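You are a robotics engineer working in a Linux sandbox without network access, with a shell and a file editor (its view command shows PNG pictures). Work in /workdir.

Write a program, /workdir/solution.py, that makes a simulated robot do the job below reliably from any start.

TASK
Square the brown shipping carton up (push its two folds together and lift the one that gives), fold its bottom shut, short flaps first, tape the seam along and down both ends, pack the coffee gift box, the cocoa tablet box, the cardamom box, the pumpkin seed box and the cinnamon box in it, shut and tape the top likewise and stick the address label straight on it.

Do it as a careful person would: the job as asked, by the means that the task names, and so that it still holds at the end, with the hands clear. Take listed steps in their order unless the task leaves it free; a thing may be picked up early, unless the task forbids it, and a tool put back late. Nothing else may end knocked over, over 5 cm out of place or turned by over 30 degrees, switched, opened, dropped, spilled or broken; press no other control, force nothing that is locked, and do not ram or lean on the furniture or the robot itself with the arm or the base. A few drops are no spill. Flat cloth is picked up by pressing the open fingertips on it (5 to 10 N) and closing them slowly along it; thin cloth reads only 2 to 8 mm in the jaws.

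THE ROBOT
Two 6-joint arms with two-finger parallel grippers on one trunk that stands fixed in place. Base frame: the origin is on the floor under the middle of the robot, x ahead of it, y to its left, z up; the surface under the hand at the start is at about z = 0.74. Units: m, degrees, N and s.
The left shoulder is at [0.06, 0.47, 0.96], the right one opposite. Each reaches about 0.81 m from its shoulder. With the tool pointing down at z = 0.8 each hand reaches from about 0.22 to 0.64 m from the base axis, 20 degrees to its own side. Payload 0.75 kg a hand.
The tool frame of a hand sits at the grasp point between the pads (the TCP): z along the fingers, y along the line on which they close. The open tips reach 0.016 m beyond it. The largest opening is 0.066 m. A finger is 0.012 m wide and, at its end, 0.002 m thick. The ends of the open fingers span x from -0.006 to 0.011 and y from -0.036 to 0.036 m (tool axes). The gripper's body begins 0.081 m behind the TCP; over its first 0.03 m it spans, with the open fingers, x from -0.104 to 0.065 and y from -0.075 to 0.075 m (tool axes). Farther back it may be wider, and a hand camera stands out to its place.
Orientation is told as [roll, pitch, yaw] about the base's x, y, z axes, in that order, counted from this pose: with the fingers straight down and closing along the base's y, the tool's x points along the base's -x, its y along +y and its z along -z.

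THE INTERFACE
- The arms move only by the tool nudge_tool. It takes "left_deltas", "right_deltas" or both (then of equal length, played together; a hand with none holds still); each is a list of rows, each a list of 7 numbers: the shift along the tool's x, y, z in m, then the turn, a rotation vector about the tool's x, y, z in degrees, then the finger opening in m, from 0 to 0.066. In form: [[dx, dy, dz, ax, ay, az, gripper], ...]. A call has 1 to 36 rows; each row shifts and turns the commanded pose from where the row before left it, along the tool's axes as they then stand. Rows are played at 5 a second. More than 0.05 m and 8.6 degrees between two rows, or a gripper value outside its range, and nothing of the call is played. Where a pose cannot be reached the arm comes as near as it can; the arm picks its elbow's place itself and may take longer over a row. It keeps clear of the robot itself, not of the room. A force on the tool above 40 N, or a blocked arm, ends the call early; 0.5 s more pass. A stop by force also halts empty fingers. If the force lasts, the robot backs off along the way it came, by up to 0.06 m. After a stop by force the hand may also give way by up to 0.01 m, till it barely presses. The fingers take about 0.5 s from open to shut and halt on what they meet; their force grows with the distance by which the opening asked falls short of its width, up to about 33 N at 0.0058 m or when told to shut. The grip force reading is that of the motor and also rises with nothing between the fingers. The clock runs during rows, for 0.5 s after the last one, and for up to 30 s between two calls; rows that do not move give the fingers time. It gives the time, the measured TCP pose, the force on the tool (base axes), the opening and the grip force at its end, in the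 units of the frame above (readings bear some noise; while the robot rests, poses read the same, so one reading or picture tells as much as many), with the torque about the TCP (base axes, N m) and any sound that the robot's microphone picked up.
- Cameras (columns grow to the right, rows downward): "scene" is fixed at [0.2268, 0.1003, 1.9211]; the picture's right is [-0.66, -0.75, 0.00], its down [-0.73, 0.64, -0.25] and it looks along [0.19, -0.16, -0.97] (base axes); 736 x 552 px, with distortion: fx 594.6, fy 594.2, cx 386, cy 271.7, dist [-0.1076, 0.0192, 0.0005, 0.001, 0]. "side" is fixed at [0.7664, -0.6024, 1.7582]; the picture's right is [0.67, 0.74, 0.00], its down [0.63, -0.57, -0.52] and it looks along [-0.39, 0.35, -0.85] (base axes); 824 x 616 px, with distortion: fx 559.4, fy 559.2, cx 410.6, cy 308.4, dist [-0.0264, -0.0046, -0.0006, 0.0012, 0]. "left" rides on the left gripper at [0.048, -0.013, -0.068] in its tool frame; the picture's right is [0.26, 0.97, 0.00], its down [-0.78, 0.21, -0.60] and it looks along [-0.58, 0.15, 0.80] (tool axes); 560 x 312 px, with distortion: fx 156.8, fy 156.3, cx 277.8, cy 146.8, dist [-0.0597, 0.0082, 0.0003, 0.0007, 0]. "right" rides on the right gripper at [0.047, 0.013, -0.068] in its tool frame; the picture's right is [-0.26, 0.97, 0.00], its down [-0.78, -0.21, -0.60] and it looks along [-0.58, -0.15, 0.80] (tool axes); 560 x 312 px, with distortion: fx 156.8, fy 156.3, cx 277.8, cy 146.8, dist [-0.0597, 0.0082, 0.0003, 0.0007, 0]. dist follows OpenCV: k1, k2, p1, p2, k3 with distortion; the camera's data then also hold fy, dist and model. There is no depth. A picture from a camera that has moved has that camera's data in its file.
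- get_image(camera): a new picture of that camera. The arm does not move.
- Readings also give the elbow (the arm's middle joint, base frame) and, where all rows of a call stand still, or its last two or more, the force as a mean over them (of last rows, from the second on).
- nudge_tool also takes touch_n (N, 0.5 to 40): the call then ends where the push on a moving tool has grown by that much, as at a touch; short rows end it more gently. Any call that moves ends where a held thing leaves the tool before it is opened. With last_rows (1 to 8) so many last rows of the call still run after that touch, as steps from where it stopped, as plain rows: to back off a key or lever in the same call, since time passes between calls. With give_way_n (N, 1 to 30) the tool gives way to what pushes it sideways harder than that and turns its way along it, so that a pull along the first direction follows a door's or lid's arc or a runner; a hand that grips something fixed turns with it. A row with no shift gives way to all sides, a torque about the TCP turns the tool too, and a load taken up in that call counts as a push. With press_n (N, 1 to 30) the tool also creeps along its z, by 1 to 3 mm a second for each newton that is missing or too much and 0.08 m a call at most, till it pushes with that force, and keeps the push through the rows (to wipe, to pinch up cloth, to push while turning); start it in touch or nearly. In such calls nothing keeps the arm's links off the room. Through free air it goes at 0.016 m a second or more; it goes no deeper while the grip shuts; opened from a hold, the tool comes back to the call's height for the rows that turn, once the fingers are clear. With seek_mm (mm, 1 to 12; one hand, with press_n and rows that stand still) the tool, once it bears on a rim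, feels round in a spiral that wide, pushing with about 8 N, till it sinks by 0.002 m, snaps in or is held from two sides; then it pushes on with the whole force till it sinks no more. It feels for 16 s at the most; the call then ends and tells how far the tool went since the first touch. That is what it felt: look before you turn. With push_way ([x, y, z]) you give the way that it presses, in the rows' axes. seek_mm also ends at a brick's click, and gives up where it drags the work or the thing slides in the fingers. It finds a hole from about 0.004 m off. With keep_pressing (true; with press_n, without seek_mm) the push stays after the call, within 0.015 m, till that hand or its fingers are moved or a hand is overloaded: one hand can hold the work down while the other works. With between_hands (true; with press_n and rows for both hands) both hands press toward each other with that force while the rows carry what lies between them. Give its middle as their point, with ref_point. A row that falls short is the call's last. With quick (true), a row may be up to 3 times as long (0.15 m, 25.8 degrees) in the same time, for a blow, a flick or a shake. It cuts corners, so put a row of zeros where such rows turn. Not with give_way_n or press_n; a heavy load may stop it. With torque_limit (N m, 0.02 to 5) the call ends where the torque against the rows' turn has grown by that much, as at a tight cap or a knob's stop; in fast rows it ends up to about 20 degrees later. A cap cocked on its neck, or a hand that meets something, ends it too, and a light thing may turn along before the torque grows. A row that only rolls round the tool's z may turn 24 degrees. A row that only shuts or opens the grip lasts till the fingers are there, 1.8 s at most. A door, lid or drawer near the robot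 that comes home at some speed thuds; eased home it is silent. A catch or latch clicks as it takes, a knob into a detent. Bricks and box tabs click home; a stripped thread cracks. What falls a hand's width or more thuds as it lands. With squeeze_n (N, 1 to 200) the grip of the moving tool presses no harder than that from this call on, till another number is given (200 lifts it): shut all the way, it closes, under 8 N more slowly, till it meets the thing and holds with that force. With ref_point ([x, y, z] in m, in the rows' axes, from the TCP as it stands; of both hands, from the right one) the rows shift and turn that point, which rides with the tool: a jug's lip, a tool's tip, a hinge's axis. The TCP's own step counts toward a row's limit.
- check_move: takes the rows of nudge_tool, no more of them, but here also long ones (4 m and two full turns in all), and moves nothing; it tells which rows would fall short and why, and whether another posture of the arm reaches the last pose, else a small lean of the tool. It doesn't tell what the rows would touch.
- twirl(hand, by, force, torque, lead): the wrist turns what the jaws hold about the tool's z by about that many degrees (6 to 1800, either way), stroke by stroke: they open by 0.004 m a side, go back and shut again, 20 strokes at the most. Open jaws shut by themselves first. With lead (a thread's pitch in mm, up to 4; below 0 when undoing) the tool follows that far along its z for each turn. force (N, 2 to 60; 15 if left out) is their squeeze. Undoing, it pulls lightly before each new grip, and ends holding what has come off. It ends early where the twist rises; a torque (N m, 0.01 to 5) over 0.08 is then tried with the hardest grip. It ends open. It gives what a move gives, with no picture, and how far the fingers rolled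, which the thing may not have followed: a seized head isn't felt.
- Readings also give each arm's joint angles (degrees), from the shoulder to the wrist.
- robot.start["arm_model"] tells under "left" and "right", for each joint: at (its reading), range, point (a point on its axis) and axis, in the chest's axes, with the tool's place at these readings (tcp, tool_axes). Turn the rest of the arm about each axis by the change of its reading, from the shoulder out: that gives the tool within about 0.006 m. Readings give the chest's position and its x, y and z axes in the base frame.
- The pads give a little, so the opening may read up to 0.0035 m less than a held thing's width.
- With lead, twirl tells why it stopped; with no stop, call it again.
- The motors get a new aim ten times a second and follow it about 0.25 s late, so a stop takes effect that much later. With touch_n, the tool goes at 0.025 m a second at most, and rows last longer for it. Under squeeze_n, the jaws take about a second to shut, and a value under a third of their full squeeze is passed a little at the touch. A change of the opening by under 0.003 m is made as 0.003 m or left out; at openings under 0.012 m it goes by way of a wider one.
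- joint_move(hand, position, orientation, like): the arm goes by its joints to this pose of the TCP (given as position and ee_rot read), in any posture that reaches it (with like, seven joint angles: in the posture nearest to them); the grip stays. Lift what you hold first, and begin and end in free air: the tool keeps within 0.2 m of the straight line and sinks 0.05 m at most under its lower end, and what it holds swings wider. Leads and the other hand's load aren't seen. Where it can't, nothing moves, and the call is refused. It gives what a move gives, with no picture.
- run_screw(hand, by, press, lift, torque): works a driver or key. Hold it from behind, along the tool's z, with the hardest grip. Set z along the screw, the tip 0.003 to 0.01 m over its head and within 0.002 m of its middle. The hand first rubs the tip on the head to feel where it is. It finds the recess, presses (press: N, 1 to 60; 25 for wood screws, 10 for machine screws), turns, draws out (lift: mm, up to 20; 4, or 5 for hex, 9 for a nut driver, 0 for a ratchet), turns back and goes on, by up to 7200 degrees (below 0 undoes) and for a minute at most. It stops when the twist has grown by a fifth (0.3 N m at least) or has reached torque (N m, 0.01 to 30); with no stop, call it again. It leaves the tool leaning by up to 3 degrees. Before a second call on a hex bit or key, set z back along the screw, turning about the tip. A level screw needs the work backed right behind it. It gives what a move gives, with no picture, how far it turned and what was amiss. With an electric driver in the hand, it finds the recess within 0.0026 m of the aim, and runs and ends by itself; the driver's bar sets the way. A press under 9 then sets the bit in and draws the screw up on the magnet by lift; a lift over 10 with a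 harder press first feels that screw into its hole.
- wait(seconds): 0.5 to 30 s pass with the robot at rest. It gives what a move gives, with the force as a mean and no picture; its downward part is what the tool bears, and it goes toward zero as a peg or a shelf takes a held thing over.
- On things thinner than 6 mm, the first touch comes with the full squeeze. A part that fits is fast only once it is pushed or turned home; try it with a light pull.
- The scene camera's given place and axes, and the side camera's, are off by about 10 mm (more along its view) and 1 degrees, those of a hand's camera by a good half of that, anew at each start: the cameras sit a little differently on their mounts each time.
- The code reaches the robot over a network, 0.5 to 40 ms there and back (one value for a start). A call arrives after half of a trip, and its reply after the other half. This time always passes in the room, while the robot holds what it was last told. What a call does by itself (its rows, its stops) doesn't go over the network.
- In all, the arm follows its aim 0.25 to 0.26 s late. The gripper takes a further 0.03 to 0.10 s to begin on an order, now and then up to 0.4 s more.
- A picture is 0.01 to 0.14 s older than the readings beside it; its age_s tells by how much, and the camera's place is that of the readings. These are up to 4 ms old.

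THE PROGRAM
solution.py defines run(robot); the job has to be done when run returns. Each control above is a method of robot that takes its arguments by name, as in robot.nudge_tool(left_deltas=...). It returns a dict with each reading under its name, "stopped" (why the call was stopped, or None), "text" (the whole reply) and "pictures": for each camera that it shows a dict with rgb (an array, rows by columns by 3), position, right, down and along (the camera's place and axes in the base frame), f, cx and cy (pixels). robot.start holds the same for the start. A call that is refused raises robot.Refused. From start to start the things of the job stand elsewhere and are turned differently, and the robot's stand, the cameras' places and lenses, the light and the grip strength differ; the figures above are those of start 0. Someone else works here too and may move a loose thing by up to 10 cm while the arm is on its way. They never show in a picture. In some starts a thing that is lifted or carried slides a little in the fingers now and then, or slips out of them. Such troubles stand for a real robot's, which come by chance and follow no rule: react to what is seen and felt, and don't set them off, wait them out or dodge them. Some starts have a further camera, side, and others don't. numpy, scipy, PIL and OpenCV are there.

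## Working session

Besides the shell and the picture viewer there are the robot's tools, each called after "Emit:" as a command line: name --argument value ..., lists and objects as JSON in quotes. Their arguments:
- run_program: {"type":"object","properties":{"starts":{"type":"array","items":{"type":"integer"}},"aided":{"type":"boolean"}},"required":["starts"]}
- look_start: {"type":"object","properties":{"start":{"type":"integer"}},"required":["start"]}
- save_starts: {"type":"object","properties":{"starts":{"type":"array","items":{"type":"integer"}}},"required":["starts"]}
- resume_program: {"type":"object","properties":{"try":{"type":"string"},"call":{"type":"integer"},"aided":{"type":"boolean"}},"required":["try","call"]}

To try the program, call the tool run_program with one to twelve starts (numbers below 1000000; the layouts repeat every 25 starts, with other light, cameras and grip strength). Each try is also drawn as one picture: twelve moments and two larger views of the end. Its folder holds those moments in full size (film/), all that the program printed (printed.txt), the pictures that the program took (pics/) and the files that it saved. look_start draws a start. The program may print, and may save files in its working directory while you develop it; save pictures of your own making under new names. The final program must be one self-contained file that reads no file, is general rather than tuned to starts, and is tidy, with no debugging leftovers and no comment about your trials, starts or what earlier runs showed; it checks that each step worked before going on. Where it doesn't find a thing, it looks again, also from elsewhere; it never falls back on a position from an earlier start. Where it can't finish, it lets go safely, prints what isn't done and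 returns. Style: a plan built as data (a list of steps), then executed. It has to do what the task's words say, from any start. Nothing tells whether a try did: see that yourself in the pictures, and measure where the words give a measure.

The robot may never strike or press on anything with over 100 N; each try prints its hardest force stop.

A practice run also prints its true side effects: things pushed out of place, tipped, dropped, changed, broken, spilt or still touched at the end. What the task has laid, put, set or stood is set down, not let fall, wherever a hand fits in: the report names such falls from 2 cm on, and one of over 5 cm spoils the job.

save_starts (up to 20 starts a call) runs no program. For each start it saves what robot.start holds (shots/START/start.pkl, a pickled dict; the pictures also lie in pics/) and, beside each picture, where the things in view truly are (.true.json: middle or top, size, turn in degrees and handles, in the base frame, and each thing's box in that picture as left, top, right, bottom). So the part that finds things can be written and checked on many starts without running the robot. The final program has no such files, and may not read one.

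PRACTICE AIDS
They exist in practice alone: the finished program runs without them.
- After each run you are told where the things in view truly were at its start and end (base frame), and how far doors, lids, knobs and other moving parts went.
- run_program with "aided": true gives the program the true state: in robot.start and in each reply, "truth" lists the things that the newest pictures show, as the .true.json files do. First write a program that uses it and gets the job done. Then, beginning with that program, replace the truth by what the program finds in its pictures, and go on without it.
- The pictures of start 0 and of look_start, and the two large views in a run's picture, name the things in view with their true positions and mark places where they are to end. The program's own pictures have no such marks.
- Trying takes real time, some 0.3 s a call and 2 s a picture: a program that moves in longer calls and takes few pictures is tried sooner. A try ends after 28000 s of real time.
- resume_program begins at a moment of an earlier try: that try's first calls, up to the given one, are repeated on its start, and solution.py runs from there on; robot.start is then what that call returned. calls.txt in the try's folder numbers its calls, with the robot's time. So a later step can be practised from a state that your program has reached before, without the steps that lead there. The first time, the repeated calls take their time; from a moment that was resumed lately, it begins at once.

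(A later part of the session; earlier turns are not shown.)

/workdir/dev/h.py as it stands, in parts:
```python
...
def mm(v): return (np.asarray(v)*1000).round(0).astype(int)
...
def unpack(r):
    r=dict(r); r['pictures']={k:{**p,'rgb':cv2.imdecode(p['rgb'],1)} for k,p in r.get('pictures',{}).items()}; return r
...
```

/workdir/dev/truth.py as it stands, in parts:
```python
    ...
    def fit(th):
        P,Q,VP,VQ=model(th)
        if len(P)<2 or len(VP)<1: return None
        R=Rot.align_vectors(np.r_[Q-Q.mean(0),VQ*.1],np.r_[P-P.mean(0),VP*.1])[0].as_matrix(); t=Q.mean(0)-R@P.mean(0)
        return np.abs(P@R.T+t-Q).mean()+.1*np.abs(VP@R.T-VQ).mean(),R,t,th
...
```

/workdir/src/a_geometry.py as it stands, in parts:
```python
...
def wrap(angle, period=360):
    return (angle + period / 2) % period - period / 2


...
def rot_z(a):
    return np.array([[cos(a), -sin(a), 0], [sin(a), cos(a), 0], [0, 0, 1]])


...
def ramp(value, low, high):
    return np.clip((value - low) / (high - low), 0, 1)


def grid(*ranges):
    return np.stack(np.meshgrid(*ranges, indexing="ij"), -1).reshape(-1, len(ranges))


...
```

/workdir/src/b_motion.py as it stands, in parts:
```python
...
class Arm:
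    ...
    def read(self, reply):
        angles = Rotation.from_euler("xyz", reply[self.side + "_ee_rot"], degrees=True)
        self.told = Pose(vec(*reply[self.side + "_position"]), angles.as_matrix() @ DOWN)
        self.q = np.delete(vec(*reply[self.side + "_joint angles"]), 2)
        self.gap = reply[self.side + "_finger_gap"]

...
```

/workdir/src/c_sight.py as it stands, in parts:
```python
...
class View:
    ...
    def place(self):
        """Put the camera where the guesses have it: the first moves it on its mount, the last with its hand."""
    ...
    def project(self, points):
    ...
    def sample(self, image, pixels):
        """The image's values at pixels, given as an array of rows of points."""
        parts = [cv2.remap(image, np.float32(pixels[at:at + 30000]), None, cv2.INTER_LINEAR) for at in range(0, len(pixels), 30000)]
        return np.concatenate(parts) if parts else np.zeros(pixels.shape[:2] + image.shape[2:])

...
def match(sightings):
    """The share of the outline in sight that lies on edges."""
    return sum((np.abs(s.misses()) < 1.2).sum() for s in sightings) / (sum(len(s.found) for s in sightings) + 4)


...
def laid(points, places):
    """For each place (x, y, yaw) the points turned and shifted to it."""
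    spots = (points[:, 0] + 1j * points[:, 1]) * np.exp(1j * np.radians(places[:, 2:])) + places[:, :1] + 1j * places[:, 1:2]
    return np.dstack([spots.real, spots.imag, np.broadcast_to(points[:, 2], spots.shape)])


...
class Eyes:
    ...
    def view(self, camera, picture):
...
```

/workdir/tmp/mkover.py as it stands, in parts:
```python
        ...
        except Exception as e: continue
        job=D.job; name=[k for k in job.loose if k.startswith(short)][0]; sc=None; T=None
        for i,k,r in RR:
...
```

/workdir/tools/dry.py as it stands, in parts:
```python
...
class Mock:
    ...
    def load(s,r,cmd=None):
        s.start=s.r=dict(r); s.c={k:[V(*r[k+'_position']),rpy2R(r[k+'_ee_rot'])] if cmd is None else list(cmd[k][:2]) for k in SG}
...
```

```bash
cd /workdir; sed -i 's/job=D.job; name=\[k for k in job.loose if k.startswith(short)\]\[0\];/job=D.job; name=([k for k in job.loose if k.startswith(short)]+[0])[0]\n        if not name: continue\n        pass;/' tmp/mkover.py; python tmp/mkover.py
cat > tmp/t.py <<'E'
exec(open('/workdir/dev/h.py').read())
def top_face(view,size,places):
    face=grid(np.arange(-size[0]/2+.003,size[0]/2-.002,.002),np.arange(-size[1]/2+.003,size[1]/2-.002,.002),[TABLE+size[2]])
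    P=laid(face,places); pix=view.project(P)
    return view.sample(view.colours,pix),view.sample(view.shades['clear'],pix)
def align(scene,view,size,place):
    model=top_face(scene,size,place[None])[0][0]
    best=place
    for step,count in ((vec(.003,.003,3),4),(vec(.001,.001,1),2)):
        places=best+grid(*[np.arange(-count,count+1)]*3)*step
        col,w=top_face(view,size,places); w=w[...,None]; n=w.sum(1,keepdims=True)+1e-6
        a=(col-(col*w).sum(1,keepdims=True)/n)*w; b=(model-(model*w).sum(1,keepdims=True)/n)*w
        s=(a*b).sum((1,2))/np.sqrt((a*a).sum((1,2))*(b*b).sum((1,2))+1e-6)*ramp(w.mean((1,2)),.2,.4)
        best=places[s.argmax()]
    return best,s.max(),w[s.argmax()].mean()
for run,n,name,blob,sc,hv,p,yaw in pickle.load(open('tmp/over.pkl','rb')):
    if 'box' not in name: continue
    job=pickle.loads(blob); V=[]
    for (r,st,*cam) in (sc,hv):
        for a,s in zip(job.rig.arms.values(),st): a.told,a.q,a.gap=s
        cam=cam[0] if cam else 'scene'; V.append(job.eyes.view(cam,unpack(r)['pictures'][cam]))
    sh=job.loose[name]; e=lambda v:'%s %4.1f'%(mm(rot_z(-yaw)[:2,:2]@(v[:2]-p[:2])),wrap(v[2]-yaw,180))
    m=match(fit([(V[0],sh)],[sh],(8,5,3))); v0=sh.value.copy()
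    t0=time.time(); b,s,w=align(V[0],V[1],BOXES[name].size,v0); t0=time.time()-t0
    m2=match(fit([(V[1],sh)],[sh],(14,7,3)))
    print(run[:3],run[9:],name[:4],'scene %-16s %.2f | ncc %-16s %.2f %.2f | edge %-16s %.2f'%(e(v0),m,e(b),s,w,e(sh.value),m2))
print(t0)
E
python tmp/t.py
```

```text
50 [29, 20, 1]
074 4 coco scene [0 0] -0.3       0.79 | ncc [ 0 -1] -0.3     0.90 1.00 | edge [2 0] -0.2       0.58
074 4 card scene [0 1] -0.1       0.71 | ncc [1 2] -0.1       0.93 1.00 | edge [1 1] -0.0       0.75
074 4 pump scene [-2  1] -1.4     0.79 | ncc [-3 -1] -1.4     0.96 1.00 | edge [-2 -1]  0.2     0.50
074 4 cinn scene [0 3]  0.3       0.85 | ncc [0 2]  0.3       0.91 1.00 | edge [0 1] -0.2       0.72
087 11 coff scene [-1  2]  0.7     0.60 | ncc [-10 -12] -13.3  0.26 1.00 | edge [-1 -1] -0.1     0.45
087 11 coco scene [ 0 -3]  0.9     0.80 | ncc [-2 -1]  0.9     0.86 1.00 | edge [-1  0] -0.5     0.52
087 11 card scene [-4 -2]  0.4     0.72 | ncc [-3  1]  1.4     0.93 1.00 | edge [-1  3] -0.5     0.51
087 11 pump scene [-1  1] -0.4     0.73 | ncc [-9  9] -14.4    0.42 1.00 | edge [0 2] -0.1       0.38
087 11 pump scene [0 1]  1.5       0.67 | ncc [0 1]  1.5       0.97 1.00 | edge [0 3]  0.0       0.35
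087 11 pump scene [0 1]  1.3       0.67 | ncc [0 2]  1.3       0.97 1.00 | edge [1 3] -0.0       0.42
087 11 cinn scene [-2  0] -1.5     0.63 | ncc [-2  1] -1.5     0.93 1.00 | edge [-1  1]  0.3     0.76
089 4 coff scene [-1  1] -0.5     0.83 | ncc [11  3] -14.5    0.31 1.00 | edge [1 0] -0.2       0.55
089 4 coco scene [-1  0] -0.3     0.83 | ncc [-1 -1] -0.3     0.89 1.00 | edge [-2 -1] -0.5     0.63
089 4 card scene [0 1] -0.2       0.66 | ncc [1 2]  0.8       0.93 1.00 | edge [0 2]  0.2       0.72
089 4 pump scene [-2  2] -1.6     0.81 | ncc [-3  0] -1.6     0.96 1.00 | edge [-2 -1] -0.3     0.40
089 4 cinn scene [1 3]  0.2       0.84 | ncc [0 1] -0.8       0.91 1.00 | edge [1 0] -0.3       0.69
090 13 coff scene [ 1 -2]  2.9     0.82 | ncc [ 2 -1]  1.9     0.92 1.00 | edge [2 1] -0.2       0.45
090 13 coco scene [-2  0]  1.4     0.73 | ncc [-1 -1]  1.4     0.78 1.00 | edge [ 0 -1]  1.1     0.47
090 13 card scene [7 1]  0.9       0.57 | ncc [6 0]  2.9       0.94 1.00 | edge [-2  0]  0.4     0.58
090 13 card scene [7 1]  1.5       0.57 | ncc [6 1]  1.5       0.79 1.00 | edge [0 0]  0.1       0.64
090 13 card scene [6 1] -1.1       0.62 | ncc [5 0]  0.9       0.93 1.00 | edge [-2  0]  0.2     0.61
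090 13 pump scene [-1  6] -0.5     0.50 | ncc [-10 -10] -0.5   0.20 1.00 | edge [ 1 -1] -0.2     0.34
090 13 cinn scene [5 2] -0.1       0.88 | ncc [-2  1] -0.1     0.83 1.00 | edge [-4  0] -0.2     0.42
090 13 cinn scene [5 2]  0.0       0.88 | ncc [-2  2]  0.0     0.82 1.00 | edge [-4  1] -0.2     0.42
090 13 cinn scene [5 2]  0.0       0.88 | ncc [-2  2]  0.0     0.83 1.00 | edge [-4  1] -0.2     0.42
090 4 coff scene [-2  0] -0.5     0.84 | ncc [11  4] -14.5    0.32 1.00 | edge [1 1] -0.1       0.42
090 7 coff scene [0 0]  0.7       0.00 | ncc [  7 -12] -13.3  0.34 1.00 | edge [-1  0]  0.5     0.88
090 7 coco scene [1 0]  0.5       0.42 | ncc [2 0]  1.5       0.90 1.00 | edge [2 1]  0.2       0.32
090 7 coco scene [2 0]  0.7       0.40 | ncc [2 0]  0.7       0.91 1.00 | edge [2 1]  0.2       0.34
0.17083525657653809
```

```bash
cd /workdir; cat tools/sub.py dev/shots.py dev/drypatch.py; grep -h gauge runs/090_start13/log.txt runs/090_start7/log.txt; grep -h ' over .*\(tape\|addr\)' runs/08*/log.txt runs/09*/log.txt | cut -c1-80
```

```text
def sub(f,a,b,n=1):
    f='/workdir/src/'+f if '/' not in f else f
    s=open(f).read(); assert s.count(a)>=1,(f,a); assert n==0 or s.count(a)==1,('many',f,a); open(f,'w').write(s.replace(a,b))
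def redef(f,name,new):
    """replace a top-level function"""
    import re
    f='/workdir/src/'+f; s=open(f).read(); i=s.index('def %s('%name); m=re.search(r'\n\n\n',s[i:])
    open(f,'w').write(s[:i]+new.strip('\n')+(s[i+m.start():] if m else '\n'))
exec(open('/workdir/dev/h.py').read())
def shot(s):
    r=pickle.load(open('/workdir/shots/%d/start.pkl'%s,'rb')); T={}
    for f in glob.glob('/workdir/shots/%d/pics/*.true.json'%s):
        for t in json.load(open(f))['things']: T[t['name'].replace('brown shipping ','')]=t
    return r,T
def layout(s):
    T={}
    for k in range(s%25,80,25): T.update(shot(k)[1])
    return T
def furnish(job,T):
    C=carton_truth(T); put(job.carton,(*C['t'][:2],yaw_of(C['R'][:,0])))
    for n,sh in job.loose.items():
        t=T.get(n) or T.get('red '+n)
        if not t: put(sh,(.39,job.carton.value[1]-.415,3) if 'gun' in n else (.9,.9,0)); continue
        p=t['handles'][0] if 'gun' in n else t['centre']
        put(sh,(p[0],p[1],t['yaw']+(0 if 'gun' in n else 270)))
    job.near_edge=.28
class Still:
    def __init__(s,r): s.start=r
lib.taped=lambda *a:1
_pressing=lib.pressing; lib.pressing=lambda site,slip,*a:_pressing(site,np.zeros(6),*a)
_norm=lib.norm
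lib.DRY=True
lib.snap=lambda *a:None
lib.on_edges=lambda *a:1
_rc=Rig.call
def _c(s,name,**k):
    r=_rc(s,name,**k); s.sounds+=['rip']; return r
Rig.call=_c
  gauge [ 2 -3] -0.46 edge 0.220 tape [5 2] 0.8 addr [-1  0] 0.2 coff [-1  1] 0.9 card [6 5] 0.2 pump [0 4] 0.3 cinn [-1  6] -0.0 coco [-2  0] 1.5
  gauge [-2  3] 0.47 edge 0.314 tape [4 3] 0.7 addr [-1  0] -0.1 coff [0 0] 0.7 card [-1  1] -0.1 pump [-1  3] -0.8 cinn [-1  4] 0.4 coco [0 1] -0.6
  over 119 tape [ 371 -200] 0 err [2 0] 1.6 match 0.65
  over 119 tape [ 367 -262] 349 err [ 4 -1] -0.2 match 0.79
  over 117 tape [ 370 -200] 1 err [ 2 -1] 0.5 match 0.78
  over 124 tape [ 367 -216] 1 err [2 0] 0.0 match 0.79
  over 127 tape [ 366 -216] 2 err [2 0] 1.0 match 0.87
  over 357 tape [ 371 -218] 3 err [2 0] 0.8 match 0.88
  over 417 addr [612 398] 183 err [-3  0] 0.0 match 0.95
  over 125 tape [ 410 -368] 357 err [ 5 -2] 1.0 match 0.83 0.97
  over 124 tape [ 495 -242] 347 err [ 5 14] -5.1 match 0.30 0.53
  over 130 tape [ 495 -257] 352 err [ 5 -1] 0.9 match 0.86 0.93
  over 123 tape [ 386 -259] 4 err [6 0] 0.6 match 0.82 0.97
  over 123 tape [ 367 -262] 349 err [ 4 -1] -0.2 match 0.80 0.96
  over 335 tape [ 377 -264] 349 err [3 0] -0.3 match 0.67 0.94
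  over 340 tape [ 379 -264] 349 err [ 4 -1] -0.0 match 0.79 0.97
  over 125 tape [ 438 -257] 4 err [5 0] 0.0 match 0.84 0.90
  over 126 tape [ 409 -367] 356 err [ 5 -2] 0.9 match 0.82 0.97
  over 379 tape [ 417 -368] 357 err [ 5 -2] 0.3 match 0.79 0.97
  over 123 tape [ 386 -258] 4 err [6 0] 0.8 match 0.86 0.97
  over 124 tape [ 369 -265] 348 err [5 0] 0.1 match 0.79 0.96
  over 124 tape [ 443 -452] 6 err [ 4 -2] 0.4 match 0.80 0.94
```

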